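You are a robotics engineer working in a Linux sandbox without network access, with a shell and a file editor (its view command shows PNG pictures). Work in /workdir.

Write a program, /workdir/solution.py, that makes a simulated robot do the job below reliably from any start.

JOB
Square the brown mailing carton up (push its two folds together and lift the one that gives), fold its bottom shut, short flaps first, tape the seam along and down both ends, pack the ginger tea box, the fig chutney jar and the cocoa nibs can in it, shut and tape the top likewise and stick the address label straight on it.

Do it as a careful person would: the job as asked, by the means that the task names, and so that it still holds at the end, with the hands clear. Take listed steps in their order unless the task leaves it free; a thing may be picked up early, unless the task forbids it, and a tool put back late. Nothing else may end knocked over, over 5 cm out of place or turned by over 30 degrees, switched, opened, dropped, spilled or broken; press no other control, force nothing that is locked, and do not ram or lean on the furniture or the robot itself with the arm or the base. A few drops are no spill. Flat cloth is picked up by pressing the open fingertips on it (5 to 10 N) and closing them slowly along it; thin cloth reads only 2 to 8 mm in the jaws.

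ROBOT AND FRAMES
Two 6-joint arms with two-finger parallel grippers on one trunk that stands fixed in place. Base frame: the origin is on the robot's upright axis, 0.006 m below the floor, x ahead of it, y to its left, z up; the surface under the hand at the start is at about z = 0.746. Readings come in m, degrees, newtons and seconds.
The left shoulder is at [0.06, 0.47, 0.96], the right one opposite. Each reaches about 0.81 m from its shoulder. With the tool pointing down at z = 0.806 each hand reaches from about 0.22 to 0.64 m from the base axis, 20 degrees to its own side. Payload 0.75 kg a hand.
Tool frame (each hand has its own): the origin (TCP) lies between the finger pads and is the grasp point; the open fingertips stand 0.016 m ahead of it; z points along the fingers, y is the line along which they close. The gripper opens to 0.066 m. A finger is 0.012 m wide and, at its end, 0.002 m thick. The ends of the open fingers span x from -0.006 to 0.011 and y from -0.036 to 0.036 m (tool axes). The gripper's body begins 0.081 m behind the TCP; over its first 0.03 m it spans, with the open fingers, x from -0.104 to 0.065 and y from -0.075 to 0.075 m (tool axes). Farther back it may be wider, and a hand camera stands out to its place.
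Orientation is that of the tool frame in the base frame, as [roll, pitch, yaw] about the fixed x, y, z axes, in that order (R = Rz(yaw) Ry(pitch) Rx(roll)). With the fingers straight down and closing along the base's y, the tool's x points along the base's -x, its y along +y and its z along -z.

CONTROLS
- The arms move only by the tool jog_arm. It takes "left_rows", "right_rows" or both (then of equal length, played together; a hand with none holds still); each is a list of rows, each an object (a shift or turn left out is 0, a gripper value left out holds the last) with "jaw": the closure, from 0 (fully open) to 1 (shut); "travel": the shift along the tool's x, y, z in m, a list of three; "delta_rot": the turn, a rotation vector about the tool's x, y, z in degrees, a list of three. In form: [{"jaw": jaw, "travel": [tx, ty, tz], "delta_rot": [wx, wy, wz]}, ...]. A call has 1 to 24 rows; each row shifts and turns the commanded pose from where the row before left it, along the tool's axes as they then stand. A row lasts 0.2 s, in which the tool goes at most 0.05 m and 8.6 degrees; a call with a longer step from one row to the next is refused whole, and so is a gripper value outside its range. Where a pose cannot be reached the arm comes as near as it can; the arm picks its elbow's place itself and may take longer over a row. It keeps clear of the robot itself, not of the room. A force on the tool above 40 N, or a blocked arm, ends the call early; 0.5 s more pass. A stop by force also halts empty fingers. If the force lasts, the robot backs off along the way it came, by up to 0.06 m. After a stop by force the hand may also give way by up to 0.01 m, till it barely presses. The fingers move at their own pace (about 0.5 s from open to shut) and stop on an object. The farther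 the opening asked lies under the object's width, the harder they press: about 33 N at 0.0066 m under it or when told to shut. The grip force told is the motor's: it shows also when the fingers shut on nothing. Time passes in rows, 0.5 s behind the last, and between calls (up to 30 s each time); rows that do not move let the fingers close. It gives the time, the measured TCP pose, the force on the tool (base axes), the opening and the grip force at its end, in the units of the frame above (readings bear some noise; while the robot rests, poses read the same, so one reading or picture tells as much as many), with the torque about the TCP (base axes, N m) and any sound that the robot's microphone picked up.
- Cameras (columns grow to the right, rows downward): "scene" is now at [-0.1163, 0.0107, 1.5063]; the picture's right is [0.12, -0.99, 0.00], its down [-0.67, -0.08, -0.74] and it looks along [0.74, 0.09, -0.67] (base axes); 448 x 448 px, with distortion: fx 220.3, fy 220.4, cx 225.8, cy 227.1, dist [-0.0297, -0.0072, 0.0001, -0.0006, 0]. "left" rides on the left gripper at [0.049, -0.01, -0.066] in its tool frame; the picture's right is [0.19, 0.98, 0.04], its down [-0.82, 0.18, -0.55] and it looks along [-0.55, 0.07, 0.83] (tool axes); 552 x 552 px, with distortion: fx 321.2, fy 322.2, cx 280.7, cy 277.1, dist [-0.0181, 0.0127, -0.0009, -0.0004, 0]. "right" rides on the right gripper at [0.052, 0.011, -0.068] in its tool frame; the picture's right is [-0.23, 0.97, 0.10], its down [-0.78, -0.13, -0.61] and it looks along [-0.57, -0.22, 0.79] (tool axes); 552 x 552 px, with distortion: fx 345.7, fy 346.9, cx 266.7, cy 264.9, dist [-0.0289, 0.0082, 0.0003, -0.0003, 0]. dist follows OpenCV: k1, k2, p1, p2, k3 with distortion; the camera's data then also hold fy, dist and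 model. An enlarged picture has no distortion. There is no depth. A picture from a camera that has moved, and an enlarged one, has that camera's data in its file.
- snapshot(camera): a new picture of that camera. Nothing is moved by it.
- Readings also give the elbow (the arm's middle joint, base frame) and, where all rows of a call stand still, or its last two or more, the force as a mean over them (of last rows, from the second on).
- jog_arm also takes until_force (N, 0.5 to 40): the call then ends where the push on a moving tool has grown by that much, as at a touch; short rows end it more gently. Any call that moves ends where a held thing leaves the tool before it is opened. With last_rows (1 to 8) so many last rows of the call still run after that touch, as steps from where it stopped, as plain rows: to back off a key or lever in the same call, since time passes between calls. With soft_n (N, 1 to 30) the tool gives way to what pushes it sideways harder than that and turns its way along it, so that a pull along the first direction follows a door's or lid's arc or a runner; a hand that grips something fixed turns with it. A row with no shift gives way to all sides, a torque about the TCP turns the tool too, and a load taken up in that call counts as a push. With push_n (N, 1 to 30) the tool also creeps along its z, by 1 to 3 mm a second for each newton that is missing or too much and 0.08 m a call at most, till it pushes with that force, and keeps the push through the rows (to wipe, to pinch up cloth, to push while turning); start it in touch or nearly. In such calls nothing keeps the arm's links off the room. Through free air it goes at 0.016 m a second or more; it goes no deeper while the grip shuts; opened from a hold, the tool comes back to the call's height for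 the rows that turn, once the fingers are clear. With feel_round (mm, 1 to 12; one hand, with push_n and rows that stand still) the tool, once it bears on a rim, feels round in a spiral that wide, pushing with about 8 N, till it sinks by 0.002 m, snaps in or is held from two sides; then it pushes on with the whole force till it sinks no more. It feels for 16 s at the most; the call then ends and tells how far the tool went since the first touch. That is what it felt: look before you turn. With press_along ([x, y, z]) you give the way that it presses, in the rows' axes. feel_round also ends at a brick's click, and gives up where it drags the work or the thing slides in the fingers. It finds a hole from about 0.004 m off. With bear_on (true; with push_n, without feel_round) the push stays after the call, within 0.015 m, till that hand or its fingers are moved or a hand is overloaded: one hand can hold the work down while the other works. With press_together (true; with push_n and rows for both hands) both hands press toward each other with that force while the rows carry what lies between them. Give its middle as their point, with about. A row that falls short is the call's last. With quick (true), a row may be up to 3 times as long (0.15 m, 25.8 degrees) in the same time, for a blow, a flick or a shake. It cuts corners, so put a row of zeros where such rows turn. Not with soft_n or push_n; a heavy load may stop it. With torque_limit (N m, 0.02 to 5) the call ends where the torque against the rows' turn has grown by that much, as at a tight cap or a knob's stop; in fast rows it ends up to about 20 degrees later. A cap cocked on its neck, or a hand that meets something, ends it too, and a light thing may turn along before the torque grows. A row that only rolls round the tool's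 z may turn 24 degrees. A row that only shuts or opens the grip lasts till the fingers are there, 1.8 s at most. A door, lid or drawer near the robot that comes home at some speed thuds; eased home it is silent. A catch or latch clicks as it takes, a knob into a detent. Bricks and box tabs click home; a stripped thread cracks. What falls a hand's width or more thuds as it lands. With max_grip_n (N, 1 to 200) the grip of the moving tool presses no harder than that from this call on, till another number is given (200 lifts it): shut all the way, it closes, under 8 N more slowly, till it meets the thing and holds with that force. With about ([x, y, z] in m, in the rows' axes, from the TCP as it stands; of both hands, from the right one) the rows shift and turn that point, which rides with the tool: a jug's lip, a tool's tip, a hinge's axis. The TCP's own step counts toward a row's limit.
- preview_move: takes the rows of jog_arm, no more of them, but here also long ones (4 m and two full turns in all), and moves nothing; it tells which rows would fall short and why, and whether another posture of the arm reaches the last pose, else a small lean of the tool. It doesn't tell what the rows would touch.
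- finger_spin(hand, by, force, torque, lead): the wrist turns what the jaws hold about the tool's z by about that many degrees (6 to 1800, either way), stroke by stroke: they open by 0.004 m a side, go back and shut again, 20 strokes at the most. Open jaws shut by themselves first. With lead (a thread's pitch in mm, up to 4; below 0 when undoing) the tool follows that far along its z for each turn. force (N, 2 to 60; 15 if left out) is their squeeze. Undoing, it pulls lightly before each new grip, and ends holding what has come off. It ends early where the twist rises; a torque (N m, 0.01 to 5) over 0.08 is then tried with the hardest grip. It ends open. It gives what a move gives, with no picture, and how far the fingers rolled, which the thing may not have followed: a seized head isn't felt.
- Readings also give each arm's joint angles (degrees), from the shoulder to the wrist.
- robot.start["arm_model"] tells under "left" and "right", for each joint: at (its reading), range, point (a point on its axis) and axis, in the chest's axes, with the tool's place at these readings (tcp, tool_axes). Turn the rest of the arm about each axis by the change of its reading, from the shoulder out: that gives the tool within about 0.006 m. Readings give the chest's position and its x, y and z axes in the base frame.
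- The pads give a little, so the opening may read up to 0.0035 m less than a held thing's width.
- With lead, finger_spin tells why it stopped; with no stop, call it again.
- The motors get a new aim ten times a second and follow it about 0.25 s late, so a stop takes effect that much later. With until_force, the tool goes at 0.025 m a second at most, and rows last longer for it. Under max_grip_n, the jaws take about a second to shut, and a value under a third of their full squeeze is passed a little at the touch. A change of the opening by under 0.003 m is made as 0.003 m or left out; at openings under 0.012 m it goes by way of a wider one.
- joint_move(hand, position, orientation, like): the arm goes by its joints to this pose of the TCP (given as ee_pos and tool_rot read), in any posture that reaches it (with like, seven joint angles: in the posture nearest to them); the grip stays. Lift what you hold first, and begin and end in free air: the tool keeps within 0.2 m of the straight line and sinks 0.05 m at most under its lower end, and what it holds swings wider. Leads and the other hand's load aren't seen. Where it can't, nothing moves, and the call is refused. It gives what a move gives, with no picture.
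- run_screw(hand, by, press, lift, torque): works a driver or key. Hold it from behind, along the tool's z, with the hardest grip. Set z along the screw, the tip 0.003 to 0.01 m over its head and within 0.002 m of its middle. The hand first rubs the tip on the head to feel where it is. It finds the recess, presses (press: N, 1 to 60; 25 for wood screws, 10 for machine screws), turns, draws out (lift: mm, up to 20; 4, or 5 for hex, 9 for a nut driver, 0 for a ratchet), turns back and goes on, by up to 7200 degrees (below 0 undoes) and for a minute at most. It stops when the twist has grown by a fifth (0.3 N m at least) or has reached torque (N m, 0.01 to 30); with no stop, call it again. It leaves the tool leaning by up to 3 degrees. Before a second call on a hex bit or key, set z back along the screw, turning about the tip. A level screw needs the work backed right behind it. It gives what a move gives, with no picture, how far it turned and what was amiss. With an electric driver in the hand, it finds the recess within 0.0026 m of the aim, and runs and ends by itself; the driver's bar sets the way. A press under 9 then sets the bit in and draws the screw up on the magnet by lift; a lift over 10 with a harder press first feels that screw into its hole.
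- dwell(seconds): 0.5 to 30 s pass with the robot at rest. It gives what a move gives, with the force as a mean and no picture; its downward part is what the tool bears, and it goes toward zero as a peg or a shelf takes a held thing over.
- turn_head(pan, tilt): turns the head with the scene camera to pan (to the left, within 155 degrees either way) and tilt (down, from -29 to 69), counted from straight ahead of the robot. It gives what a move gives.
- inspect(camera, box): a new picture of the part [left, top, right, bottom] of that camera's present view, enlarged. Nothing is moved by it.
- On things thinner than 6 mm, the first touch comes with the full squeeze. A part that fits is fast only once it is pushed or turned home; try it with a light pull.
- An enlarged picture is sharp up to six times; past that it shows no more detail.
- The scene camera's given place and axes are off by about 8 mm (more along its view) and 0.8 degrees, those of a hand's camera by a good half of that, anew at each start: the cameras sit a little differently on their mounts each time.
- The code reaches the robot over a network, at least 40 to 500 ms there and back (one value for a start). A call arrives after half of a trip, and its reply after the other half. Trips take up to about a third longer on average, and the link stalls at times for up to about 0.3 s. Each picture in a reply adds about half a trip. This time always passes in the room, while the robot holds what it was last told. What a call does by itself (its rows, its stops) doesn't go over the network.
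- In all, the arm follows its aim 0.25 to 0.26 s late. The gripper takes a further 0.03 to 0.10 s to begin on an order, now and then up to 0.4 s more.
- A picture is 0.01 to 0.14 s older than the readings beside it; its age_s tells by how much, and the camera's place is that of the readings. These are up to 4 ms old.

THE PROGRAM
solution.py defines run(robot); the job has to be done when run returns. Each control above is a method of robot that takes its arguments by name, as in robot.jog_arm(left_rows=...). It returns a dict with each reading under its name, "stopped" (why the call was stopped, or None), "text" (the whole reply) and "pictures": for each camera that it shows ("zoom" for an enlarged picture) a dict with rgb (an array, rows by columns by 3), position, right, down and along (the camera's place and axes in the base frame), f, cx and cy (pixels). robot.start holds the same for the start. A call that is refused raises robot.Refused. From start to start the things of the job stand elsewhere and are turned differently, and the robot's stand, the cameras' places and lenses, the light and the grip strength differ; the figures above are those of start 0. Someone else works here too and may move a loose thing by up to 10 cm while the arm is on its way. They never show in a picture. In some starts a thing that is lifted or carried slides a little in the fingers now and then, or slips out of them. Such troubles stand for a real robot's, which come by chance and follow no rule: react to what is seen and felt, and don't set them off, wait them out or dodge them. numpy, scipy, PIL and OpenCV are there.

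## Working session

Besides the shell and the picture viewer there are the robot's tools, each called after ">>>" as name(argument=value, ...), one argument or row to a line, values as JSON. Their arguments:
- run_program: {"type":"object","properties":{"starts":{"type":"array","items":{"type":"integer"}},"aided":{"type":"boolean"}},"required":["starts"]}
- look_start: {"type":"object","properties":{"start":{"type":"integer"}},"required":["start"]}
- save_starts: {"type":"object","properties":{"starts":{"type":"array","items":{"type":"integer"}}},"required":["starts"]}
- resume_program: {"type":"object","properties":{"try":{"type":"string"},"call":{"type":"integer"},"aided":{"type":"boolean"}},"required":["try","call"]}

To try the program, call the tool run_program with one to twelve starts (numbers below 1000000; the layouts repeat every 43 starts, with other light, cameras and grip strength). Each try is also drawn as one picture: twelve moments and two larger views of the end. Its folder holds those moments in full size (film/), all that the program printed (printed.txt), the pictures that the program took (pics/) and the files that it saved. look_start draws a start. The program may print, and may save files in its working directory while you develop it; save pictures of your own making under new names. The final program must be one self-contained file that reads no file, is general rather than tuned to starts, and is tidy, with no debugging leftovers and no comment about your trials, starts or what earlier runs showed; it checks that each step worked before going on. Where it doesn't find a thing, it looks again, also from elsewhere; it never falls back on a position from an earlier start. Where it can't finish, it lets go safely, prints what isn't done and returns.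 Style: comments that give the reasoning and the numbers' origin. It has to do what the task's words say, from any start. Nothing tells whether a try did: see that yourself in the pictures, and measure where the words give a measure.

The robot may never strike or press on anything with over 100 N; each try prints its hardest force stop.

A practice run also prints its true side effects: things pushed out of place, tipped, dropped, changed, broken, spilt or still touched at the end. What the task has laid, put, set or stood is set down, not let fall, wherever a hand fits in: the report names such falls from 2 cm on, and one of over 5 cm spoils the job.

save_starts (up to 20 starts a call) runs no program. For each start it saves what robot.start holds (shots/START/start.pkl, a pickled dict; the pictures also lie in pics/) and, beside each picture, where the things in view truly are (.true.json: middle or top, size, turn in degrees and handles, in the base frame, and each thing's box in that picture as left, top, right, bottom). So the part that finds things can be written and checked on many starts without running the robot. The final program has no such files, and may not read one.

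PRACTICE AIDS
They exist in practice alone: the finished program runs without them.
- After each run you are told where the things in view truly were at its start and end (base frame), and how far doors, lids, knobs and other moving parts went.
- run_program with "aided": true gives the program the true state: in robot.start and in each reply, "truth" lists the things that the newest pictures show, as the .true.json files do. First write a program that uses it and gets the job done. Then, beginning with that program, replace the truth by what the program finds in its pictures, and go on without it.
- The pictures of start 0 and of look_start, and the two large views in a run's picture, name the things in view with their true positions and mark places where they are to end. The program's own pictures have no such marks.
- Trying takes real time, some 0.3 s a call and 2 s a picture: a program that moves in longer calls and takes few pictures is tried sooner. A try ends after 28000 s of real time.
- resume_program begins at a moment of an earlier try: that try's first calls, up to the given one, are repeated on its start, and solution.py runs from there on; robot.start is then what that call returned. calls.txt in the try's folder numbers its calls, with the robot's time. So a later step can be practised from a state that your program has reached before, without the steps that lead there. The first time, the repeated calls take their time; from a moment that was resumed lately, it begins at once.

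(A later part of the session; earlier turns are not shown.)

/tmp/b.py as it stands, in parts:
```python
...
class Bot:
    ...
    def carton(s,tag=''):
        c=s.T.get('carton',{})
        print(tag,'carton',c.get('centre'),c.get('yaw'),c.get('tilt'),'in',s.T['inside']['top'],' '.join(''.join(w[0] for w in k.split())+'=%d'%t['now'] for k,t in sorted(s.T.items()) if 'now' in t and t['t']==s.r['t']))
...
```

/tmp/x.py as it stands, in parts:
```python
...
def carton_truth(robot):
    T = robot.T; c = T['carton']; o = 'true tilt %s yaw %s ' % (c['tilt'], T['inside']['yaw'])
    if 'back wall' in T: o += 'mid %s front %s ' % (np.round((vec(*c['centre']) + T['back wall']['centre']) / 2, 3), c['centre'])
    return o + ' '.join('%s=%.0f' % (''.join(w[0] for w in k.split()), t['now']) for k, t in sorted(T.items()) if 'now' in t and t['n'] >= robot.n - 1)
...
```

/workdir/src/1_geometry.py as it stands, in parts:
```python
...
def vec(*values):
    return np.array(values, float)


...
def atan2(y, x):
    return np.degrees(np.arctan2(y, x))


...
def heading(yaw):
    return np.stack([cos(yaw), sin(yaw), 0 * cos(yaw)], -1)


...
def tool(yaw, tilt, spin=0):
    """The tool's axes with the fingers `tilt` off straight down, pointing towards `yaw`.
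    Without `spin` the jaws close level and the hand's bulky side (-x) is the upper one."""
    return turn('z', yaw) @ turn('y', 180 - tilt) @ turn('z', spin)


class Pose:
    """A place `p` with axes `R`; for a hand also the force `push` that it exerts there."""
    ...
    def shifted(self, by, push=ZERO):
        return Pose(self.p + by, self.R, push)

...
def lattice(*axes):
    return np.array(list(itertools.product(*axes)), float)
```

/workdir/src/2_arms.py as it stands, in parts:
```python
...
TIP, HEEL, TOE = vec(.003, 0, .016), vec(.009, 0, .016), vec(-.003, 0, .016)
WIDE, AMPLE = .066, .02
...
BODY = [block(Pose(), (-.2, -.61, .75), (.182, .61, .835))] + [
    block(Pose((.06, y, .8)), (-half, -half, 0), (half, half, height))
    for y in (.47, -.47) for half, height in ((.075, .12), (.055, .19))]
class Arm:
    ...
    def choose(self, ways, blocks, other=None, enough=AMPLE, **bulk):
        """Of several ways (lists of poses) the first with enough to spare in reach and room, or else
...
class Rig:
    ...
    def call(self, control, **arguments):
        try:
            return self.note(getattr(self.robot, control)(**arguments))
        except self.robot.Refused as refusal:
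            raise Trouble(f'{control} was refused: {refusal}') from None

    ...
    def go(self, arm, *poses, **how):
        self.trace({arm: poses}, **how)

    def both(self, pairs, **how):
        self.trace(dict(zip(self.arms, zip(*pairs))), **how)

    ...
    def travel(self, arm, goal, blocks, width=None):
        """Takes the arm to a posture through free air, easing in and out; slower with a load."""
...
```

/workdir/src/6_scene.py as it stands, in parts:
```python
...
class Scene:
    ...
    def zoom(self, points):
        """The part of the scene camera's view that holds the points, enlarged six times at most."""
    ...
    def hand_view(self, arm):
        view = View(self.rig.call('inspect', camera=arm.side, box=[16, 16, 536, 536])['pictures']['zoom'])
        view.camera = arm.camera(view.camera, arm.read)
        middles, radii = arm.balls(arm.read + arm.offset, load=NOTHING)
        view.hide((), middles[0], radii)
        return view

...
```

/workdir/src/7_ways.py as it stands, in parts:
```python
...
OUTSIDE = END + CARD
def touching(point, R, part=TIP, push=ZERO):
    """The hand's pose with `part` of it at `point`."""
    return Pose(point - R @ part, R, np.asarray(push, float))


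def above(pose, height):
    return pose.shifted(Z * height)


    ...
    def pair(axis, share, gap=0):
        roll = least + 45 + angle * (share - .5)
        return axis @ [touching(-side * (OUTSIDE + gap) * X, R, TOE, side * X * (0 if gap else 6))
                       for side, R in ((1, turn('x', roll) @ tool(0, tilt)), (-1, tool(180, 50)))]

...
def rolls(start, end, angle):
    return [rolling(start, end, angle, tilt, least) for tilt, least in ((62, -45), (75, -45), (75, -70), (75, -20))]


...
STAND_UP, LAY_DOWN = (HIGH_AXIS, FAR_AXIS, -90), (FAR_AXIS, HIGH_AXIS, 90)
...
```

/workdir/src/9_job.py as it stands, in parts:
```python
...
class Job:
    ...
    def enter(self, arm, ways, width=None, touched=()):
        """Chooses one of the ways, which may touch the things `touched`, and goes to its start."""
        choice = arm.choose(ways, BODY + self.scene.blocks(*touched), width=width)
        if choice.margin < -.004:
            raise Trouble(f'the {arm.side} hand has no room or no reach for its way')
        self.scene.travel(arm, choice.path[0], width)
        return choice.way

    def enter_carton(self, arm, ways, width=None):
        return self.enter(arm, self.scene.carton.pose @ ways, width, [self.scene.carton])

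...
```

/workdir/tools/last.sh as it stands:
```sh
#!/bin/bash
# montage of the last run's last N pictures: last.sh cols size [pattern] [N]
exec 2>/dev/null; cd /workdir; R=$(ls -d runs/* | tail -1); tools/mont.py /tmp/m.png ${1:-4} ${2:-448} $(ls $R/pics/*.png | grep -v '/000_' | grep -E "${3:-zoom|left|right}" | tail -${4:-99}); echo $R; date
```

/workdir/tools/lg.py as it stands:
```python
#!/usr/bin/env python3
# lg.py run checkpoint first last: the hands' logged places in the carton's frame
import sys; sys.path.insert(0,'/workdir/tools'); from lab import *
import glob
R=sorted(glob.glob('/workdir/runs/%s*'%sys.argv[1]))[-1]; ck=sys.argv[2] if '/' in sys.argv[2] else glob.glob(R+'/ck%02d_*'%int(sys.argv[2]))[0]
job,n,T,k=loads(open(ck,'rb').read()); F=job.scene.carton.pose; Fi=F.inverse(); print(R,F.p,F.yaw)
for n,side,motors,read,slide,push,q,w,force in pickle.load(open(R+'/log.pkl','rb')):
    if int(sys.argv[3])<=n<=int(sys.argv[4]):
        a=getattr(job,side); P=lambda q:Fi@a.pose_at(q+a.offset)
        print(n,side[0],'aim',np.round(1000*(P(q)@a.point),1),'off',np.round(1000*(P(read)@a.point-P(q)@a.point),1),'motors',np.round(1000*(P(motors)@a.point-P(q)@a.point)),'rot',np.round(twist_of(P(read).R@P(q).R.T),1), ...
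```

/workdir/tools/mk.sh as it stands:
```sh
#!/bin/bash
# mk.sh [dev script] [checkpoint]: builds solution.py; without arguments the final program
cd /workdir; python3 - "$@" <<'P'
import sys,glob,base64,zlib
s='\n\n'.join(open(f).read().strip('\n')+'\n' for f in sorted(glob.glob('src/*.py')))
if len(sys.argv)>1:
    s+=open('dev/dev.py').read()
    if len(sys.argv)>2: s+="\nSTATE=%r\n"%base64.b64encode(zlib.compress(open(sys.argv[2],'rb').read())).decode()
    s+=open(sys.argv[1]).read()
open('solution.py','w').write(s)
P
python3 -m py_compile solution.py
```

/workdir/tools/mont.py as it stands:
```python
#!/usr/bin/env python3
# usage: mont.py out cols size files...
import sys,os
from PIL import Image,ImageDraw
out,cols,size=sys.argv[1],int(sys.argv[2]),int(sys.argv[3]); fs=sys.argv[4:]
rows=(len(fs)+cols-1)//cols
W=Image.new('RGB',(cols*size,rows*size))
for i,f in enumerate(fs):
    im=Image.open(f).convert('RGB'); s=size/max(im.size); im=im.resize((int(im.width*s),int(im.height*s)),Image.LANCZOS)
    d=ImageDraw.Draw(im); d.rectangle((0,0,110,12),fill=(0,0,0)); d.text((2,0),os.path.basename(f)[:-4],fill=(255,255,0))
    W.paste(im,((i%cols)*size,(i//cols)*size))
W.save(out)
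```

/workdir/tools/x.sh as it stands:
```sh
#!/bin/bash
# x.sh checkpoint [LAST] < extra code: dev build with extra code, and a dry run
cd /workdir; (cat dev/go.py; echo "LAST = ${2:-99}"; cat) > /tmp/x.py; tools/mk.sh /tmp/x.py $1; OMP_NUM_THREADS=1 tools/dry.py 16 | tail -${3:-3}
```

```bash
cd /workdir && tools/lg.py 057 runs/056_start16/ck03_105.pkl 108 199; tools/last.sh 4 380 zoom 8
```

```text
/workdir/runs/057_start16 [ 0.4133 -0.1242  0.7373] -82.57929342117382
108 l aim [-136.7    3.7  113.4] off [-1.7  0.9  1.4] motors [5. 2. 9.] rot [0.1 0.2 0. ] push [0. 0. 0.] felt [ 7.4  4.4 -4.9]
108 r aim [137.8   0.  112.6] off [1.3 0.6 0.2] motors [-2.  0.  2.] rot [ 0.1 -0.1 -0.1] push [0. 0. 0.] felt [-1.5 -2.5 -4.9]
109 l aim [-116.7    3.7  113.4] off [ 1.5 -0.5  4.1] motors [11. -3. 15.] rot [ 0.6 -0.6  0.2] push [ 6. -0.  0.] felt [17.2  5.8 -5. ]
109 r aim [117.8   0.  112.6] off [ 0.3 -3.2 -1.5] motors [-10.  -2.   6.] rot [-0.9  0.3  0.1] push [-6.  0.  0.] felt [-8.2  5.1 -2.4]
111 l aim [-116.7    3.7  183.8] off [ 6.2 -7.1  2. ] motors [11. -5. 32.] rot [ 0.5 -0.7 -1.1] push [ 6. -0.  0.] felt [1.5 0.6 7.5]
111 r aim [117.8  -0.  182.9] off [-6.  -3.6 -0.5] motors [-8.  0. 19.] rot [-0.6  0.5  0.9] push [-6.  0.  0.] felt [-0.7  1.7  7.4]
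113 l aim [-103.5   -2.9  182.9] off [ 5.5 -5.4  6.4] motors [ 9. -2. 16.] rot [ 0.5 -1.4 -0.8] push [6.  0.1 0. ] felt [ 8.9  5.2 -1.8]
113 r aim [130.9  -1.1 182.9] off [-7.6 -4.5 -0.6] motors [-7.  0.  9.] rot [-0.3  0.3  1.1] push [-6.  -0.1  0. ] felt [1.1 9.4 1.5]
115 l aim [-90.3  -9.7 182.4] off [ 4.9 -6.8  6.3] motors [ 9. -4. 16.] rot [ 0.3 -1.1 -0.9] push [6.  0.2 0. ] felt [ 6.6  6.6 -2.3]
115 r aim [144.1  -2.1 182.9] off [-7.4 -4.4  0.4] motors [-7. -0.  7.] rot [-0.2  0.6  1. ] push [-6.  -0.2  0. ] felt [ 1.7 12.9  0.3]
117 l aim [-76.9 -16.7 182.2] off [ 3.4 -5.6  5.3] motors [ 7. -2. 15.] rot [ 0.5 -0.7 -0.7] push [6.  0.3 0. ] felt [ 9.   7.5 -2.2]
117 r aim [157.2  -3.2 182.9] off [-7.1 -4.3  0.3] motors [-7. -0.  7.] rot [-0.4  0.4  1.3] push [-6.  -0.3  0. ] felt [ 2.2 11.9 -0.1]
119 l aim [-63.4 -23.6 182.4] off [ 2.6 -4.9  5.2] motors [ 6. -1. 15.] rot [ 0.8 -0.6 -0.6] push [6.  0.5 0. ] felt [ 9.3  7.4 -2.7]
119 r aim [170.3  -4.3 182.9] off [-7. -4.  1.] motors [-7. -0.  7.] rot [-0.5  0.4  1.1] push [-6.  -0.5  0. ] felt [ 2.5 11.8  0.2]
121 l aim [-49.9 -30.4 182.9] off [ 3.  -2.2  7.8] motors [ 6.  1. 17.] rot [ 0.4 -0.7  0.1] push [6.  0.6 0. ] felt [ 9.4  9.1 -2.7]
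121 r aim [183.3  -5.3 182.9] off [-6.2 -4.4  0.6] motors [-6. -0.  7.] rot [-0.5  0.8  1.4] push [-6.  -0.6  0. ] felt [ 2.4 11.5  0.4]
123 l aim [-36.3 -37.  183.8] off [ 2.6 -0.5  8. ] motors [ 6.  2. 17.] rot [ 0.8 -0.7  0.4] push [6.  0.7 0. ] felt [10.1  7.6 -4.4]
123 r aim [196.2  -6.4 182.9] off [-7.2 -3.8  1.1] motors [-6. -0.  7.] rot [-0.7  0.9  1.2] push [-6.  -0.7  0. ] felt [ 2.6 11.1 -1. ]
runs/057_start16
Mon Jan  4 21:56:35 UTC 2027
```

View /tmp/m.png

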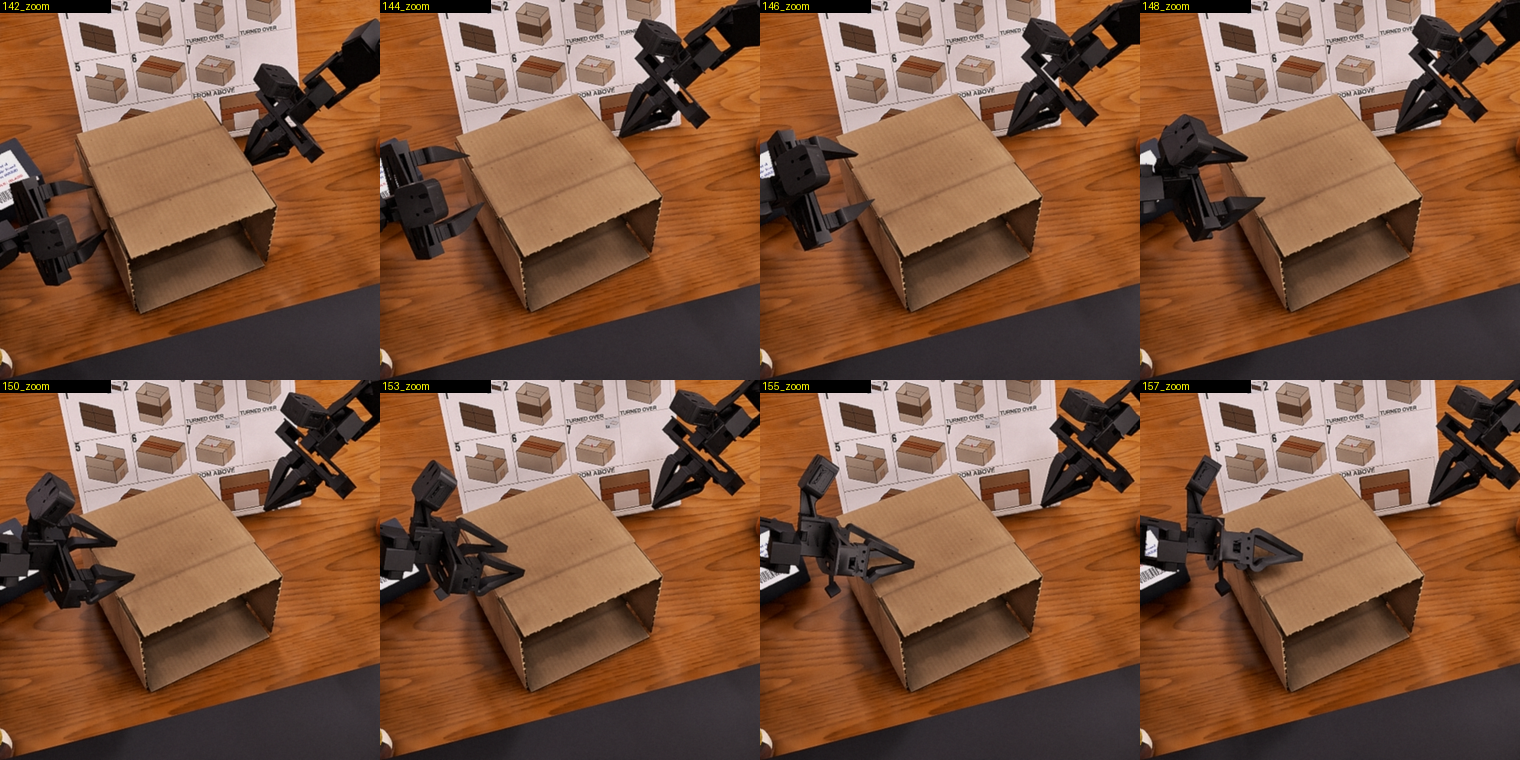

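```bash
cd /workdir && tools/x.sh runs/056_start16/ck03_105.pkl 0 1 <<'P'
def extra(self, robot):
    rig, scene = self.rig, self.scene
    before, after, angle = STAND_UP; seen = scene.carton.seen
    variants = rolls(seen.pose @ before, self.work.pose @ after, angle)
    left = self.enter(self.left, [[pair[0] for pair in pairs] for pairs in variants], WIDE, [scene.carton])
    right = self.enter(self.right, [[pair[1] for pair in variants[0]]], 0, [scene.carton])
    pairs = list(zip(left, right))
    rig.both(pairs[1:2])
    for z in (0, .005, .015, .03):
        rig.both([[p.shifted(Z * z, p.push) for p in pairs[2]]], step=.005); scene.zoom(seen.pose @ lattice((-.17, .17), (-.1, .1), (0.05, .17))); print(robot.n, carton_truth(robot)); scene.hand_view(self.left); scene.hand_view(self.right)
P
```

```text
== dry 16: 19 calls, 12 pics, sim 18 s, cpu 1 s
```

>>> resume_program(
  try="056_start16",
  call=105,
  aided=true,
)

```text
start 16: the program ran to its end; ended at 326 s after 19 calls; force stops 0; side effects: parcel right is still touched; parcel left is still touched; picture: runs/058_start16/film.png
truly, at the start (base frame, m): brown mailing carton middle [0.44, -0.133, 0.739], turned -101.0 degrees; ginger tea box middle [0.271, 0.129, 0.766], turned -34.0 degrees; brown mailing carton inside top [0.396, -0.124, 0.815], turned -101.0 degrees; fig chutney jar middle [0.41, 0.119, 0.77], turned -80.0 degrees; cocoa nibs can middle [0.339, 0.207, 0.77], turned -114.0 degrees; address label middle [0.537, 0.135, 0.812], turned -70.0 degrees; brown mailing carton front bottom flap middle [0.352, -0.116, 0.739], turned to 0.0 degrees (shut 90.0, open 0.0); brown mailing carton back bottom flap middle [0.324, -0.263, 0.748], turned to 0.0 degrees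 (shut 90.0, open 0.0); brown mailing carton back wall middle [0.412, -0.28, 0.748], turned to 178.0 degrees (shut 90.0, open 0.0); brown mailing carton left bottom flap middle [0.363, -0.082, 0.745], turned to 0.0 degrees (shut 90.0, open 0.0); brown mailing carton left wall middle [0.446, -0.098, 0.745], turned to 2.0 degrees (shut 90.0, open 0.0); brown mailing carton front top flap middle [0.527, -0.149, 0.739], turned to 0.0 degrees (shut 90.0, open 0.0); brown mailing carton back top flap middle [0.499, -0.296, 0.748], turned to 0.0 degrees (shut 90.0, open 0.0); brown mailing carton left top flap middle [0.53, -0.114, 0.745], turned to 0.0 degrees (shut 90.0, open 0.0); label feeder middle [0.561, 0.144, 0.774], turned -70.0 degrees; carton leaflet middle [0.695, -0.222, 0.87], turned -92.0 degrees
truly, at the end (base frame, m): brown mailing carton middle [0.414, -0.129, 0.739], turned -78.0 degrees; ginger tea box middle [0.455, 0.241, 0.766], turned 60.0 degrees; fig chutney jar middle [0.234, 0.183, 0.77], turned 86.0 degrees; cocoa nibs can middle [0.339, 0.207, 0.77], turned -114.0 degrees; address label middle [0.537, 0.135, 0.812], turned -70.0 degrees; brown mailing carton left wall middle [0.39, -0.015, 0.815], turned to 93.3 degrees (shut 90.0, open 0.0); brown mailing carton right wall middle [0.436, -0.234, 0.816], turned to 93.3 degrees (shut 90.0, open 0.0); brown mailing carton right bottom flap middle [0.353, -0.252, 0.815], turned to -0.0 degrees (shut 90.0, open 0.0); brown mailing carton left bottom flap middle [0.307, -0.033, 0.815], turned to 0.1 degrees (shut 90.0, open 0.0); brown mailing carton left top flap middle [0.473, 0.003, 0.815], turned to -0.0 degrees (shut 90.0, open 0.0); brown mailing carton back wall middle [0.412, -0.12,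 0.892], turned to 86.7 degrees (shut 90.0, open 0.0); brown mailing carton right top flap middle [0.519, -0.216, 0.815], turned to 0.0 degrees (shut 90.0, open 0.0); brown mailing carton back bottom flap middle [0.325, -0.139, 0.892], turned to 0.0 degrees (shut 90.0, open 0.0); brown mailing carton back top flap middle [0.499, -0.102, 0.892], turned to 0.0 degrees (shut 90.0, open 0.0); brown mailing carton front bottom flap middle [0.327, -0.147, 0.739], turned to 0.1 degrees (shut 90.0, open 0.0); brown mailing carton front top flap middle [0.501, -0.11, 0.739], turned to 0.2 degrees (shut 90.0, open 0.0)
truly, parts that move: brown mailing carton front bottom flap turns from 90 (shut) to 0 (open) degrees: 0 at the start, 0 to 0.1 on the way, 0.1 at the end; brown mailing carton back bottom flap turns from 90 (shut) to 0 (open) degrees: 0 at the start, 0 to 0 on the way, 0 at the end; brown mailing carton back wall turns from 90 (shut) to 0 (open) degrees: 178 at the start, 86.7 to 178 on the way, 86.7 at the end; brown mailing carton left bottom flap turns from 90 (shut) to 0 (open) degrees: 0 at the start, 0 to 0.1 on the way, 0.1 at the end; brown mailing carton left wall turns from 90 (shut) to 0 (open) degrees: 2 at the start, 2 to 93.3 on the way, 93.3 at the end; brown mailing carton front top flap turns from 90 (shut) to 0 (open) degrees: 0 at the start, 0 to 0.2 on the way, 0.2 at the end; brown mailing carton back top flap turns from 90 (shut) to 0 (open) degrees: 0 at the start, 0 to 0 on the way, 0 at the end; brown mailing carton left top flap turns from 90 (shut) to 0 (open) degrees: 0 at the start, 0 to 0 on the way, -0 at the end
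  105 enter left 0.020 #0 [-48.  18. 117.  29. -28.  27.]
  106 enter right 0.020 #0 [   5.   15.  105.   54.   73. -116.]
110 true tilt 0 yaw -83.0 mid [ 0.41  -0.124  0.816] front [0.41, -0.124, 0.739] bbf=0 btf=0 bw=90 fbf=0 ftf=0 lbf=0 ltf=-0 lw=90 rbf=-0 rtf=0 rw=90
114 true tilt 0 yaw -83.0 mid [ 0.41  -0.124  0.816] front [0.41, -0.124, 0.739] bbf=0 btf=0 bw=90 fbf=0 ftf=0 lbf=0 ltf=-0 lw=90 rbf=-0 rtf=0 rw=90
118 true tilt 0 yaw -83.0 mid [ 0.411 -0.124  0.816] front [0.411, -0.124, 0.739] bbf=0 btf=0 bw=90 fbf=0 ftf=0 lbf=0 ltf=-0 lw=90 rbf=-0 rtf=0 rw=90
122 true tilt 0 yaw -83.0 mid [ 0.413 -0.124  0.816] front [0.414, -0.129, 0.739] bbf=0 btf=0 bw=87 fbf=0 ftf=0 lbf=0 ltf=-0 lw=93 rbf=-0 rtf=0 rw=93
```

```bash
cd /workdir && tools/lg.py 058 runs/056_start16/ck03_105.pkl 109 199; tools/last.sh 6 300 zoom 12
```

```text
/workdir/runs/058_start16 [ 0.4133 -0.1242  0.7373] -82.57929342117382
109 l aim [-116.7    3.7  113.4] off [ 1.1 -1.2  3.6] motors [11. -3. 15.] rot [ 0.3 -0.6  0. ] push [ 6. -0.  0.] felt [15.9  5.3 -5.2]
109 r aim [117.8   0.  112.6] off [-0.2 -3.  -1. ] motors [-10.  -2.   6.] rot [-0.4  0.3  0.5] push [-6.  0.  0.] felt [-7.9  1.8 -3.7]
113 l aim [-116.7    3.7  118.4] off [ 0.9 -0.7 -2.1] motors [11. -5. 28.] rot [ 0.4 -0.3  0.1] push [ 6. -0.  0.] felt [ 0.  -5.2  9.8]
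113 r aim [117.8  -0.  117.6] off [ 0.  -4.  -3.5] motors [-10.   2.  19.] rot [-0.9  0.2  0.5] push [-6.  0.  0.] felt [-6.9  2.3  8.2]
117 l aim [-116.7    3.7  128.4] off [ 0.9 -2.  -2.2] motors [ 9. -6. 26.] rot [ 0.4 -0.1 -0.1] push [ 6. -0.  0.] felt [-1.5 -5.2  8. ]
117 r aim [117.8  -0.  127.6] off [-0.2 -3.3 -2.5] motors [-10.   2.  19.] rot [-0.9  0.3  0.4] push [-6.  0.  0.] felt [-5.2  3.4  7.1]
121 l aim [-116.7    3.7  143.4] off [ 1.9 -4.9 -3.1] motors [ 8. -6. 25.] rot [ 0.7  0.3 -0.5] push [ 6. -0.  0.] felt [-2.9 -4.5  9.2]
121 r aim [117.8  -0.  142.6] off [-2.  -3.8 -2.2] motors [-9.  1. 19.] rot [-0.6  0.1  0.8] push [-6.  0.  0.] felt [-4.7  2.7  6.8]
runs/058_start16
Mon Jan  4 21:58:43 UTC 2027
```

View /tmp/m.png

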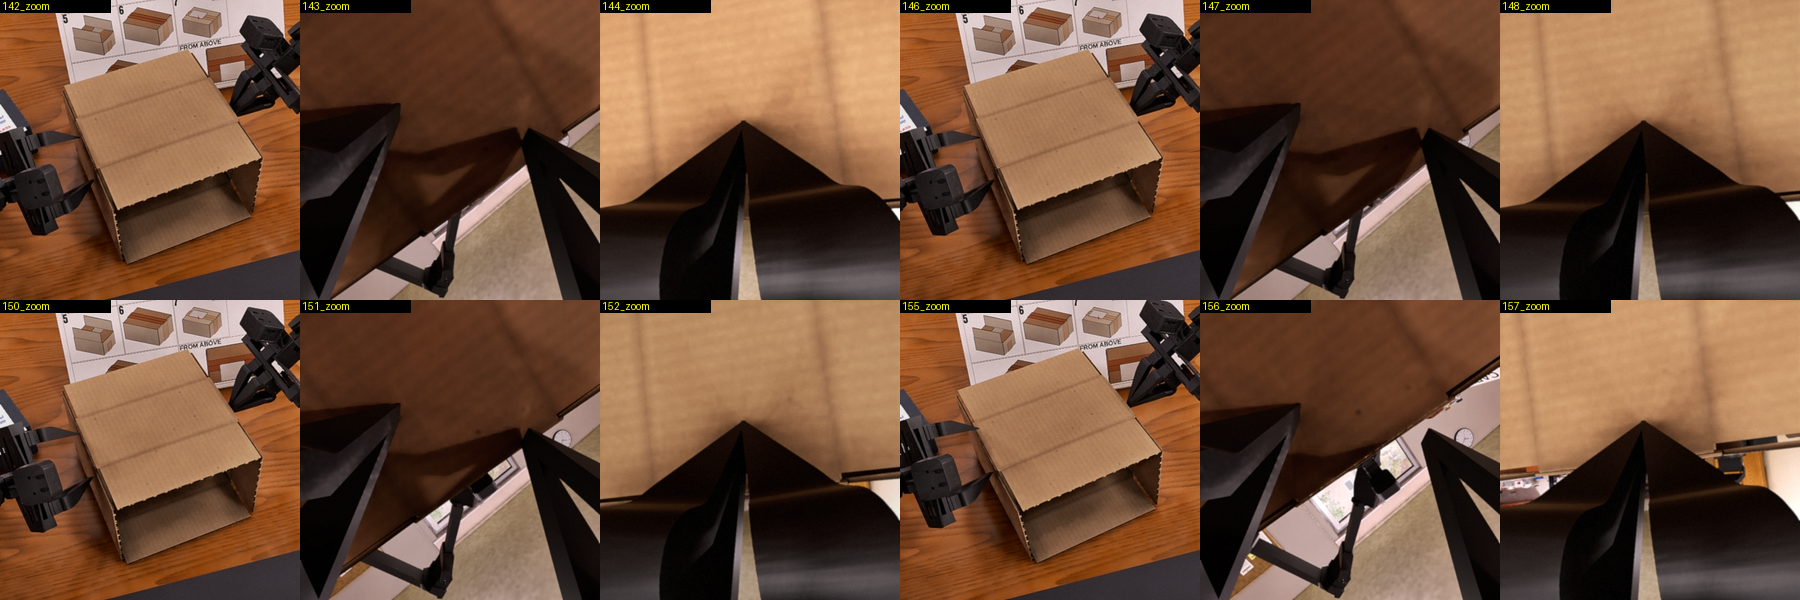

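```bash
cd /workdir && tools/x.sh runs/056_start16/ck03_105.pkl 0 12 <<'P'
def extra(self, robot):
    rig, scene = self.rig, self.scene
    for tl, tr, sp, f in [(62,50,0,6),(62,50,0,10),(62,50,0,15),(75,65,0,6),(75,65,0,10),(88,80,0,6),(62,50,90,6)]:
        F = scene.carton.pose @ Pose((0, 0, .1))
        def pair(z, gap): return F @ [touching(-s * (OUTSIDE + gap) * X + Z * z, R, TOE, s * X * (0 if gap else f)) for s, R in ((1, tool(0, tl)), (-1, tool(180, tr, sp)))]
        pairs = [pair(.09, .03), pair(0, .02), pair(0, 0), pair(.03, 0)]
        try:
            for k, (a, w) in enumerate(zip(rig.arms, (WIDE, 0))): self.enter(a, [[p[k] for p in pairs]], w, [scene.carton])
        except Trouble as e: print(e); continue
        rig.both(pairs[1:2]); rig.both(pairs[2:3], step=.005); rig.both(pairs[3:], step=.015); o = []
        for _ in range(2):
            scene.zoom(F @ lattice((-.17, .17), (-.1, .1), (-.05, .07))); o.append([round(1000 * robot.T[k + ' wall']['centre'][2] - 816) for k in ('left', 'right')])
            if not _: rig.call('dwell', seconds=2)
        print(robot.n, tl, tr, sp, f, o); rig.both(pairs[2::-1], step=.01)
P
```

```text
  132 enter left 0.020 #0 [ -38.   26.  111. -116.   49.  141.]
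  133 enter right 0.020 #0 [   1.   23.  108.   67.   78. -130.]
140 75 65 0 6 [[-71, 0], [-71, 0]]
  141 enter left 0.020 #0 [ -38.   26.  111. -116.   49.  141.]
  142 enter right 0.020 #0 [   1.   23.  108.   67.   78. -130.]
149 75 65 0 10 [[-71, 0], [-71, 0]]
  150 enter left -0.006 #0 [ -37.   33.  112. -128.   64.  153.]
the left hand has no room or no reach for its way
  150 enter left 0.020 #0 [-40.  22. 106. -94.  37. 118.]
  151 enter right 0.020 #0 [  5.  16. 107.  54.  71. -28.]
158 62 50 90 6 [[-71, 0], [-71, 0]]
== dry 16: 54 calls, 12 pics, sim 93 s, cpu 2 s
```

>>> resume_program(
  try="056_start16",
  call=105,
  aided=true,
)

```text
start 16: the program ran to its end; ended at 404 s after 54 calls; force stops 0; side effects: none; picture: runs/059_start16/film.png
truly, at the start (base frame, m): brown mailing carton middle [0.44, -0.133, 0.739], turned -101.0 degrees; ginger tea box middle [0.271, 0.129, 0.766], turned -34.0 degrees; brown mailing carton inside top [0.396, -0.124, 0.815], turned -101.0 degrees; fig chutney jar middle [0.41, 0.119, 0.77], turned -80.0 degrees; cocoa nibs can middle [0.339, 0.207, 0.77], turned -114.0 degrees; address label middle [0.537, 0.135, 0.812], turned -70.0 degrees; brown mailing carton front bottom flap middle [0.352, -0.116, 0.739], turned to 0.0 degrees (shut 90.0, open 0.0); brown mailing carton back bottom flap middle [0.324, -0.263, 0.748], turned to 0.0 degrees (shut 90.0, open 0.0); brown mailing carton back wall middle [0.412, -0.28, 0.748], turned to 178.0 degrees (shut 90.0, open 0.0); brown mailing carton left bottom flap middle [0.363, -0.082, 0.745], turned to 0.0 degrees (shut 90.0, open 0.0); brown mailing carton left wall middle [0.446, -0.098, 0.745], turned to 2.0 degrees (shut 90.0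, open 0.0); brown mailing carton front top flap middle [0.527, -0.149, 0.739], turned to 0.0 degrees (shut 90.0, open 0.0); brown mailing carton back top flap middle [0.499, -0.296, 0.748], turned to 0.0 degrees (shut 90.0, open 0.0); brown mailing carton left top flap middle [0.53, -0.114, 0.745], turned to 0.0 degrees (shut 90.0, open 0.0); label feeder middle [0.561, 0.144, 0.774], turned -70.0 degrees; carton leaflet middle [0.695, -0.222, 0.87], turned -92.0 degrees
truly, at the end (base frame, m): brown mailing carton middle [0.401, -0.069, 0.739], turned -83.0 degrees; ginger tea box middle [0.455, 0.241, 0.766], turned 60.0 degrees; fig chutney jar middle [0.234, 0.183, 0.77], turned 86.0 degrees; cocoa nibs can middle [0.339, 0.207, 0.77], turned -114.0 degrees; address label middle [0.537, 0.135, 0.812], turned -70.0 degrees; brown mailing carton left wall middle [0.392, 0.007, 0.808], turned to 62.0 degrees (shut 90.0, open 0.0); brown mailing carton right wall middle [0.418, -0.215, 0.806], turned to 62.0 degrees (shut 90.0, open 0.0); brown mailing carton left top flap middle [0.476, 0.017, 0.808], turned to -0.0 degrees (shut 90.0, open 0.0); brown mailing carton left bottom flap middle [0.308, -0.003, 0.808], turned to 0.1 degrees (shut 90.0, open 0.0); brown mailing carton back wall middle [0.409, -0.139, 0.875], turned to 118.0 degrees (shut 90.0, open 0.0); brown mailing carton right bottom flap middle [0.334, -0.225, 0.806], turned to -0.0 degrees (shut 90.0, open 0.0); brown mailing carton right top flap middle [0.503, -0.205, 0.806], turned to 0.0 degrees (shut 90.0, open 0.0); brown mailing carton back bottom flap middle [0.321, -0.149, 0.875], turned to 0.0 degrees (shut 90.0, open 0.0); brown mailing carton back top flap middle [0.498, -0.129,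 0.875], turned to 0.0 degrees (shut 90.0, open 0.0); brown mailing carton front top flap middle [0.489, -0.059, 0.739], turned to 0.2 degrees (shut 90.0, open 0.0); brown mailing carton front bottom flap middle [0.313, -0.08, 0.739], turned to 0.4 degrees (shut 90.0, open 0.0)
truly, parts that move: brown mailing carton front bottom flap turns from 90 (shut) to 0 (open) degrees: 0 at the start, 0 to 0.4 on the way, 0.4 at the end; brown mailing carton back bottom flap turns from 90 (shut) to 0 (open) degrees: 0 at the start, 0 to 0 on the way, 0 at the end; brown mailing carton back wall turns from 90 (shut) to 0 (open) degrees: 178 at the start, 90.5 to 178 on the way, 118 at the end; brown mailing carton left bottom flap turns from 90 (shut) to 0 (open) degrees: 0 at the start, 0 to 0.1 on the way, 0.1 at the end; brown mailing carton left wall turns from 90 (shut) to 0 (open) degrees: 2 at the start, 2 to 89.5 on the way, 62 at the end; brown mailing carton front top flap turns from 90 (shut) to 0 (open) degrees: 0 at the start, 0 to 0.2 on the way, 0.2 at the end; brown mailing carton back top flap turns from 90 (shut) to 0 (open) degrees: 0 at the start, 0 to 0 on the way, 0 at the end; brown mailing carton left top flap turns from 90 (shut) to 0 (open) degrees: 0 at the start, 0 to 0 on the way, -0 at the end
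  105 enter left 0.020 #0 [-40.  22. 106. -94.  37. 118.]
  106 enter right 0.020 #0 [   5.   17.  107.   54.   71. -118.]
113 62 50 0 6 [[0, 0], [0, 0]]
  114 enter left 0.020 #0 [-40.  22. 106. -94.  37. 118.]
  115 enter right 0.020 #0 [   5.   17.  107.   54.   71. -118.]
122 62 50 0 10 [[-4, 32], [-4, 32]]
  123 enter left 0.020 #0 [-40.  22. 106. -94.  37. 118.]
  124 enter right 0.020 #0 [   5.   17.  107.   54.   71. -118.]
131 62 50 0 15 [[-6, 44], [-6, 44]]
  132 enter left 0.020 #0 [ -38.   26.  111. -116.   49.  141.]
  133 enter right 0.020 #0 [   1.   23.  108.   67.   78. -130.]
140 75 65 0 6 [[-1, 18], [-1, 18]]
  141 enter left 0.020 #0 [ -38.   26.  111. -116.   49.  141.]
  142 enter right 0.020 #0 [   1.   23.  108.   67.   78. -130.]
149 75 65 0 10 [[17, 53], [14, 50]]
  150 enter left -0.006 #0 [ -37.   33.  112. -128.   64.  153.]
the left hand has no room or no reach for its way
  150 enter left 0.020 #0 [-40.  22. 106. -94.  37. 118.]
  151 enter right 0.020 #0 [  5.  16. 107.  54.  71. -28.]
158 62 50 90 6 [[-4, 16], [-4, 15]]
```

```bash
cd /workdir && tools/x.sh runs/053_start16/ck02_93.pkl 0 14 <<'P'
def extra(self, robot):
    rig, scene, r = self.rig, self.scene, self.right
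    rig.go(self.left, self.enter_carton(self.left, [[above(p, .09), p] for p in [touching((-.06, 0, .009), tool(0, 20), HEEL, -20 * Z)]], WIDE)[1], step=.01)
    P = scene.carton.pose @ vec(.11, 0, .009); a = atan2(*(P - r.shoulder.p)[1::-1]); t = heading(a + 90)
    for tilt, spin in [(0, 0), (8, 0), (15, 0), (28, 0), (40, 0), (8, 180), (15, 180), (28, 180), (38, 180), (15, 90), (28, 90), (40, 90)]:
        R = tool(a, tilt, spin); part = {0: HEEL, 180: TOE, 90: TIP}[spin]
        def at(s, z=0): return touching(P + t * s + Z * z, R, part, -Z * (0 if z else 12))
        c = r.choose([[at(0, .05), at(0)]], BODY); scene.travel(r, c.path[0], 0)
        F = []
        for ps in ([at(0, .01), at(0)], [at(.025)], [at(-.025)]):
            rig.go(r, *ps, step=.008); f = -np.array(robot.last['right_force']); F.append(np.round([f @ t, f[2], 1000 * (r.pose @ part - P) @ t], 1).tolist())
        rig.go(r, at(-.01), at(0, .05)); print(tilt, spin, F)
P
```

```text
  93 enter left 0.020 #0 [-53.  48.  55. -11.  59.  34.]
0 0 [[0.0, 0.0, 1.4], [0.0, 0.0, 25.9], [0.0, 0.0, -25.6]]
8 0 [[0.0, 0.0, 1.8], [0.0, 0.0, 24.9], [0.0, 0.0, -24.9]]
15 0 [[0.0, 0.0, 1.7], [0.0, 0.0, 24.8], [0.0, 0.0, -24.8]]
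28 0 [[0.0, 0.0, 1.7], [0.0, 0.0, 22.2], [0.0, 0.0, -21.9]]
40 0 [[0.0, 0.0, 0.9], [0.0, 0.0, 26.0], [0.0, 0.0, -26.2]]
TROUBLE the right arm cannot reach along its way [('extra', 1749), ('go', 402), ('trace', 397)]
== dry 16: 29 calls, 0 pics, sim 68 s, cpu 0 s
```

>>> resume_program(
  try="053_start16",
  call=93,
  aided=true,
)

```text
start 16: the program ran to its end; ended at 336 s after 29 calls; force stops 0; side effects: parcel left is still touched; picture: runs/060_start16/film.png
truly, at the start (base frame, m): brown mailing carton middle [0.44, -0.133, 0.739], turned -101.0 degrees; ginger tea box middle [0.271, 0.129, 0.766], turned -34.0 degrees; brown mailing carton inside top [0.396, -0.124, 0.815], turned -101.0 degrees; fig chutney jar middle [0.41, 0.119, 0.77], turned -80.0 degrees; cocoa nibs can middle [0.339, 0.207, 0.77], turned -114.0 degrees; address label middle [0.537, 0.135, 0.812], turned -70.0 degrees; brown mailing carton front bottom flap middle [0.352, -0.116, 0.739], turned to 0.0 degrees (shut 90.0, open 0.0); brown mailing carton back bottom flap middle [0.324, -0.263, 0.748], turned to 0.0 degrees (shut 90.0, open 0.0); brown mailing carton back wall middle [0.412, -0.28, 0.748], turned to 178.0 degrees (shut 90.0, open 0.0); brown mailing carton left bottom flap middle [0.363, -0.082, 0.745], turned to 0.0 degrees (shut 90.0, open 0.0); brown mailing carton left wall middle [0.446, -0.098, 0.745], turned to 2.0 degrees (shut 90.0, open 0.0); brown mailing carton front top flap middle [0.527, -0.149, 0.739], turned to 0.0 degrees (shut 90.0, open 0.0); brown mailing carton back top flap middle [0.499, -0.296, 0.748], turned to 0.0 degrees (shut 90.0, open 0.0); brown mailing carton left top flap middle [0.53, -0.114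, 0.745], turned to 0.0 degrees (shut 90.0, open 0.0); label feeder middle [0.561, 0.144, 0.774], turned -70.0 degrees; carton leaflet middle [0.695, -0.222, 0.87], turned -92.0 degrees
truly, at the end (base frame, m): brown mailing carton middle [0.417, -0.109, 0.739], turned -80.0 degrees; ginger tea box middle [0.455, 0.241, 0.766], turned 60.0 degrees; brown mailing carton inside top [0.373, -0.116, 0.815], turned -80.0 degrees; fig chutney jar middle [0.234, 0.183, 0.77], turned 86.0 degrees; cocoa nibs can middle [0.339, 0.207, 0.77], turned -114.0 degrees; address label middle [0.537, 0.135, 0.812], turned -70.0 degrees; brown mailing carton left wall middle [0.411, -0.074, 0.745], turned to 2.1 degrees (shut 90.0, open 0.0); brown mailing carton back wall middle [0.442, -0.257, 0.748], turned to 178.0 degrees (shut 90.0, open 0.0); brown mailing carton left bottom flap middle [0.327, -0.089, 0.745], turned to 0.0 degrees (shut 90.0, open 0.0); brown mailing carton left top flap middle [0.495, -0.06, 0.745], turned to 0.0 degrees (shut 90.0, open 0.0); brown mailing carton back bottom flap middle [0.354, -0.272, 0.748], turned to 0.0 degrees (shut 90.0, open 0.0); brown mailing carton front bottom flap middle [0.329, -0.124, 0.739], turned to 0.0 degrees (shut 90.0, open 0.0); brown mailing carton front top flap middle [0.504, -0.094, 0.739], turned to 0.0 degrees (shut 90.0, open 0.0); brown mailing carton back top flap middle [0.53, -0.242, 0.748], turned to 0.0 degrees (shut 90.0, open 0.0); label feeder middle [0.561, 0.144, 0.774], turned -70.0 degrees; carton leaflet middle [0.695, -0.222, 0.87], turned -92.0 degrees
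truly, parts that move: brown mailing carton front bottom flap turns from 90 (shut) to 0 (open) degrees: 0 at the start, 0 to 0 on the way, 0 at the end; brown mailing carton back bottom flap turns from 90 (shut) to 0 (open) degrees: 0 at the start, 0 to 0 on the way, 0 at the end; brown mailing carton back wall turns from 90 (shut) to 0 (open) degrees: 178 at the start, 178 to 178 on the way, 178 at the end; brown mailing carton left bottom flap turns from 90 (shut) to 0 (open) degrees: 0 at the start, 0 to 0 on the way, 0 at the end; brown mailing carton left wall turns from 90 (shut) to 0 (open) degrees: 2 at the start, 2 to 2.1 on the way, 2.1 at the end; brown mailing carton front top flap turns from 90 (shut) to 0 (open) degrees: 0 at the start, 0 to 0 on the way, 0 at the end; brown mailing carton back top flap turns from 90 (shut) to 0 (open) degrees: 0 at the start, 0 to 0 on the way, 0 at the end; brown mailing carton left top flap turns from 90 (shut) to 0 (open) degrees: 0 at the start, 0 to 0 on the way, 0 at the end
  93 enter left 0.020 #0 [-53.  48.  55. -11.  59.  34.]
0 0 [[0.2, -26.7, 0.7], [14.9, -21.5, 1.2], [-15.0, -20.4, -2.4]]
8 0 [[0.3, -24.0, 0.4], [16.6, -20.6, 0.5], [-14.2, -18.2, -4.8]]
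15 0 [[0.8, -21.5, 0.3], [15.5, -22.3, 1.5], [-14.7, -21.5, -5.0]]
28 0 [[-0.1, -26.0, 1.0], [13.7, -23.3, 1.6], [-14.3, -18.9, -2.2]]
40 0 [[0.6, -27.1, -0.0], [16.3, -29.4, 3.2], [-16.6, -27.6, -3.7]]
TROUBLE the right arm cannot reach along its way [('extra', 1749), ('go', 402), ('trace', 397)]
```

```bash
cd /workdir && tools/x.sh runs/053_start16/ck02_93.pkl 0 14 <<'P'
def extra(self, robot):
    rig, scene, r = self.rig, self.scene, self.right
    rig.go(self.left, self.enter_carton(self.left, [[above(p, .09), p] for p in [touching((-.06, 0, .009), tool(0, 20), HEEL, -20 * Z)]], WIDE)[1], step=.01)
    P = scene.carton.pose @ vec(.11, 0, .012); a = atan2(*(P - r.shoulder.p)[1::-1]); t = heading(a + 90)
    for tilt, spin in [(0, 0), (28, 0), (-8, 0), (-15, 0), (-28, 0), (-38, 0), (15, 90), (28, 90), (40, 90), (55, 90)]:
        R = tool(a, tilt, spin); part = TIP if spin else HEEL if tilt > 0 else TOE
        def at(s, z=0): return touching(P + t * s + Z * z, R, part, -Z * (0 if z else 6))
        c = r.choose([[at(0, .05), at(0)]], BODY); scene.travel(r, c.path[0], 0)
        F = []
        for ps in ([at(0, .01)], [at(0)], [at(.025)], [at(-.025)]):
            rig.go(r, *ps, step=.008); f = -np.array(robot.last['right_force']); F.append(np.round([f @ t, f[2], 1000 * (r.pose @ part - P) @ t], 1).tolist())
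        rig.go(r, at(-.01), at(0, .05)); print(tilt, spin, F)
P
```

```text
  93 enter left 0.020 #0 [-53.  48.  55. -11.  59.  34.]
0 0 [[0.0, 0.0, 1.4], [0.0, 0.0, 1.5], [0.0, 0.0, 26.2], [0.0, 0.0, -25.8]]
28 0 [[0.0, 0.0, 1.3], [0.0, 0.0, 1.5], [0.0, 0.0, 24.1], [0.0, 0.0, -24.0]]
-8 0 [[0.0, 0.0, 0.6], [0.0, 0.0, 0.7], [0.0, 0.0, 26.9], [0.0, 0.0, -27.0]]
-15 0 [[0.0, 0.0, 1.9], [0.0, 0.0, 2.0], [0.0, 0.0, 27.0], [0.0, 0.0, -27.1]]
-28 0 [[0.0, 0.0, 2.2], [0.0, 0.0, 2.3], [0.0, 0.0, 27.1], [0.0, 0.0, -27.2]]
-38 0 [[0.0, 0.0, 0.4], [0.0, 0.0, 0.4], [0.0, 0.0, 27.1], [0.0, 0.0, -27.2]]
15 90 [[0.0, 0.0, 1.7], [0.0, 0.0, 1.8], [0.0, 0.0, 25.3], [0.0, 0.0, -25.3]]
28 90 [[0.0, 0.0, 0.6], [0.0, 0.0, 1.4], [0.0, 0.0, 23.8], [0.0, 0.0, -23.5]]
40 90 [[0.0, 0.0, 0.7], [0.0, 0.0, 0.9], [0.0, 0.0, 26.0], [0.0, 0.0, -26.0]]
55 90 [[0.0, 0.0, 0.5], [0.0, 0.0, 0.6], [0.0, 0.0, 25.3], [0.0, 0.0, -25.3]]
== dry 16: 62 calls, 0 pics, sim 119 s, cpu 0 s
```

>>> resume_program(
  try="053_start16",
  call=93,
  aided=true,
)

```text
start 16: the program ran to its end; ended at 380 s after 59 calls; force stops 1, the hardest at 40 N; side effects: parcel left is still touched; parcel back bottom is still touched; picture: runs/061_start16/film.png
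truly, at the start (base frame, m): brown mailing carton middle [0.44, -0.133, 0.739], turned -101.0 degrees; ginger tea box middle [0.271, 0.129, 0.766], turned -34.0 degrees; brown mailing carton inside top [0.396, -0.124, 0.815], turned -101.0 degrees; fig chutney jar middle [0.41, 0.119, 0.77], turned -80.0 degrees; cocoa nibs can middle [0.339, 0.207, 0.77], turned -114.0 degrees; address label middle [0.537, 0.135, 0.812], turned -70.0 degrees; brown mailing carton front bottom flap middle [0.352, -0.116, 0.739], turned to 0.0 degrees (shut 90.0, open 0.0); brown mailing carton back bottom flap middle [0.324, -0.263, 0.748], turned to 0.0 degrees (shut 90.0, open 0.0); brown mailing carton back wall middle [0.412, -0.28, 0.748], turned to 178.0 degrees (shut 90.0, open 0.0); brown mailing carton left bottom flap middle [0.363, -0.082, 0.745], turned to 0.0 degrees (shut 90.0, open 0.0); brown mailing carton left wall middle [0.446, -0.098, 0.745], turned to 2.0 degrees (shut 90.0, open 0.0); brown mailing carton front top flap middle [0.527, -0.149, 0.739], turned to 0.0 degrees (shut 90.0, open 0.0); brown mailing carton back top flap middle [0.499, -0.296, 0.748], turned to 0.0 degrees (shut 90.0, open 0.0); brown mailing carton left top flap middle [0.53, -0.114, 0.745], turned to 0.0 degrees (shut 90.0, open 0.0); label feeder middle [0.561, 0.144, 0.774], turned -70.0 degrees; carton leaflet middle [0.695, -0.222, 0.87], turned -92.0 degrees
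truly, at the end (base frame, m): brown mailing carton middle [0.419, -0.11, 0.739], turned -79.0 degrees; ginger tea box middle [0.455, 0.241, 0.766], turned 60.0 degrees; brown mailing carton inside top [0.375, -0.119, 0.815], turned -79.0 degrees; fig chutney jar middle [0.234, 0.183, 0.77], turned 86.0 degrees; cocoa nibs can middle [0.339, 0.207, 0.77], turned -114.0 degrees; address label middle [0.537, 0.135, 0.812], turned -70.0 degrees; brown mailing carton left wall middle [0.412, -0.076, 0.745], turned to 2.0 degrees (shut 90.0, open 0.0); brown mailing carton back wall middle [0.448, -0.257, 0.748], turned to 178.0 degrees (shut 90.0, open 0.0); brown mailing carton back bottom flap middle [0.361, -0.274, 0.747], turned to 0.6 degrees (shut 90.0, open 0.0); brown mailing carton left bottom flap middle [0.329, -0.092, 0.745], turned to 0.0 degrees (shut 90.0, open 0.0); brown mailing carton left top flap middle [0.495, -0.059, 0.745], turned to 0.0 degrees (shut 90.0, open 0.0); brown mailing carton front bottom flap middle [0.332, -0.127, 0.739], turned to 0.0 degrees (shut 90.0, open 0.0); brown mailing carton front top flap middle [0.506, -0.093, 0.739], turned to 0.0 degrees (shut 90.0, open 0.0); brown mailing carton back top flap middle [0.535, -0.24, 0.748], turned to 0.0 degrees (shut 90.0, open 0.0); label feeder middle [0.561, 0.144, 0.774], turned -70.0 degrees; carton leaflet middle [0.695, -0.222, 0.87], turned -92.0 degrees
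truly, parts that move: brown mailing carton front bottom flap turns from 90 (shut) to 0 (open) degrees: 0 at the start, 0 to 0 on the way, 0 at the end; brown mailing carton back bottom flap turns from 90 (shut) to 0 (open) degrees: 0 at the start, 0 to 0.6 on the way, 0.6 at the end; brown mailing carton back wall turns from 90 (shut) to 0 (open) degrees: 178 at the start, 178 to 178 on the way, 178 at the end; brown mailing carton left bottom flap turns from 90 (shut) to 0 (open) degrees: 0 at the start, 0 to 0 on the way, 0 at the end; brown mailing carton left wall turns from 90 (shut) to 0 (open) degrees: 2 at the start, 2 to 2.1 on the way, 2 at the end; brown mailing carton front top flap turns from 90 (shut) to 0 (open) degrees: 0 at the start, 0 to 0 on the way, 0 at the end; brown mailing carton back top flap turns from 90 (shut) to 0 (open) degrees: 0 at the start, 0 to 0 on the way, 0 at the end; brown mailing carton left top flap turns from 90 (shut) to 0 (open) degrees: 0 at the start, 0 to 0 on the way, 0 at the end
  93 enter left 0.020 #0 [-53.  48.  55. -11.  59.  34.]
0 0 [[0.7, -4.3, 0.4], [0.5, -13.7, 0.1], [8.0, -11.3, 14.0], [-8.1, -9.8, -12.0]]
28 0 [[0.2, -4.8, 1.7], [1.2, -17.4, 0.7], [10.0, -14.7, 9.1], [-12.3, -13.4, -8.5]]
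-8 0 [[0.2, -5.0, 1.0], [0.2, -17.3, 0.9], [8.0, -12.1, 12.5], [-8.7, -10.4, -12.6]]
-15 0 [[1.8, -4.4, 0.6], [1.4, -12.9, 0.5], [9.4, -8.8, 12.6], [-8.5, -10.5, -10.4]]
-28 0 [[-0.1, -3.7, 1.8], [0.9, -13.6, 1.8], [9.5, -9.6, 8.3], [-8.5, -11.0, -9.0]]
-38 0 [[0.7, -3.6, -1.6], [0.8, -14.2, -0.5], [12.9, -14.7, 1.0], [-11.8, -13.6, -3.2]]
15 90 [[1.4, -4.4, 1.2], [0.8, -16.0, 1.4], [9.2, -11.2, 11.5], [-10.0, -10.5, -8.9]]
28 90 [[0.0, -5.3, 0.5], [-0.3, -15.9, 1.1], [8.4, -12.2, 12.5], [-10.3, -12.8, -9.7]]
40 90 [[-0.4, -6.6, 0.0], [0.1, -23.6, 1.7], [10.2, -16.4, 12.7], [-9.3, -15.2, -8.7]]
   TXT 152 stopped in row 3 (right hand): the force on the tool passed its limit at 40 N (the readings are from after the stop); the commanded pose is now the measured one
TROUBLE a move was stopped: stopped in row 3 (right hand): the force on the tool passed its limit at 40 N (the readings are from after the stop); the commanded pose is now the measured one [('extra', 1749), ('go', 402), ('trace', 399), ('_logged_play', 1665), ('play', 376)]
```

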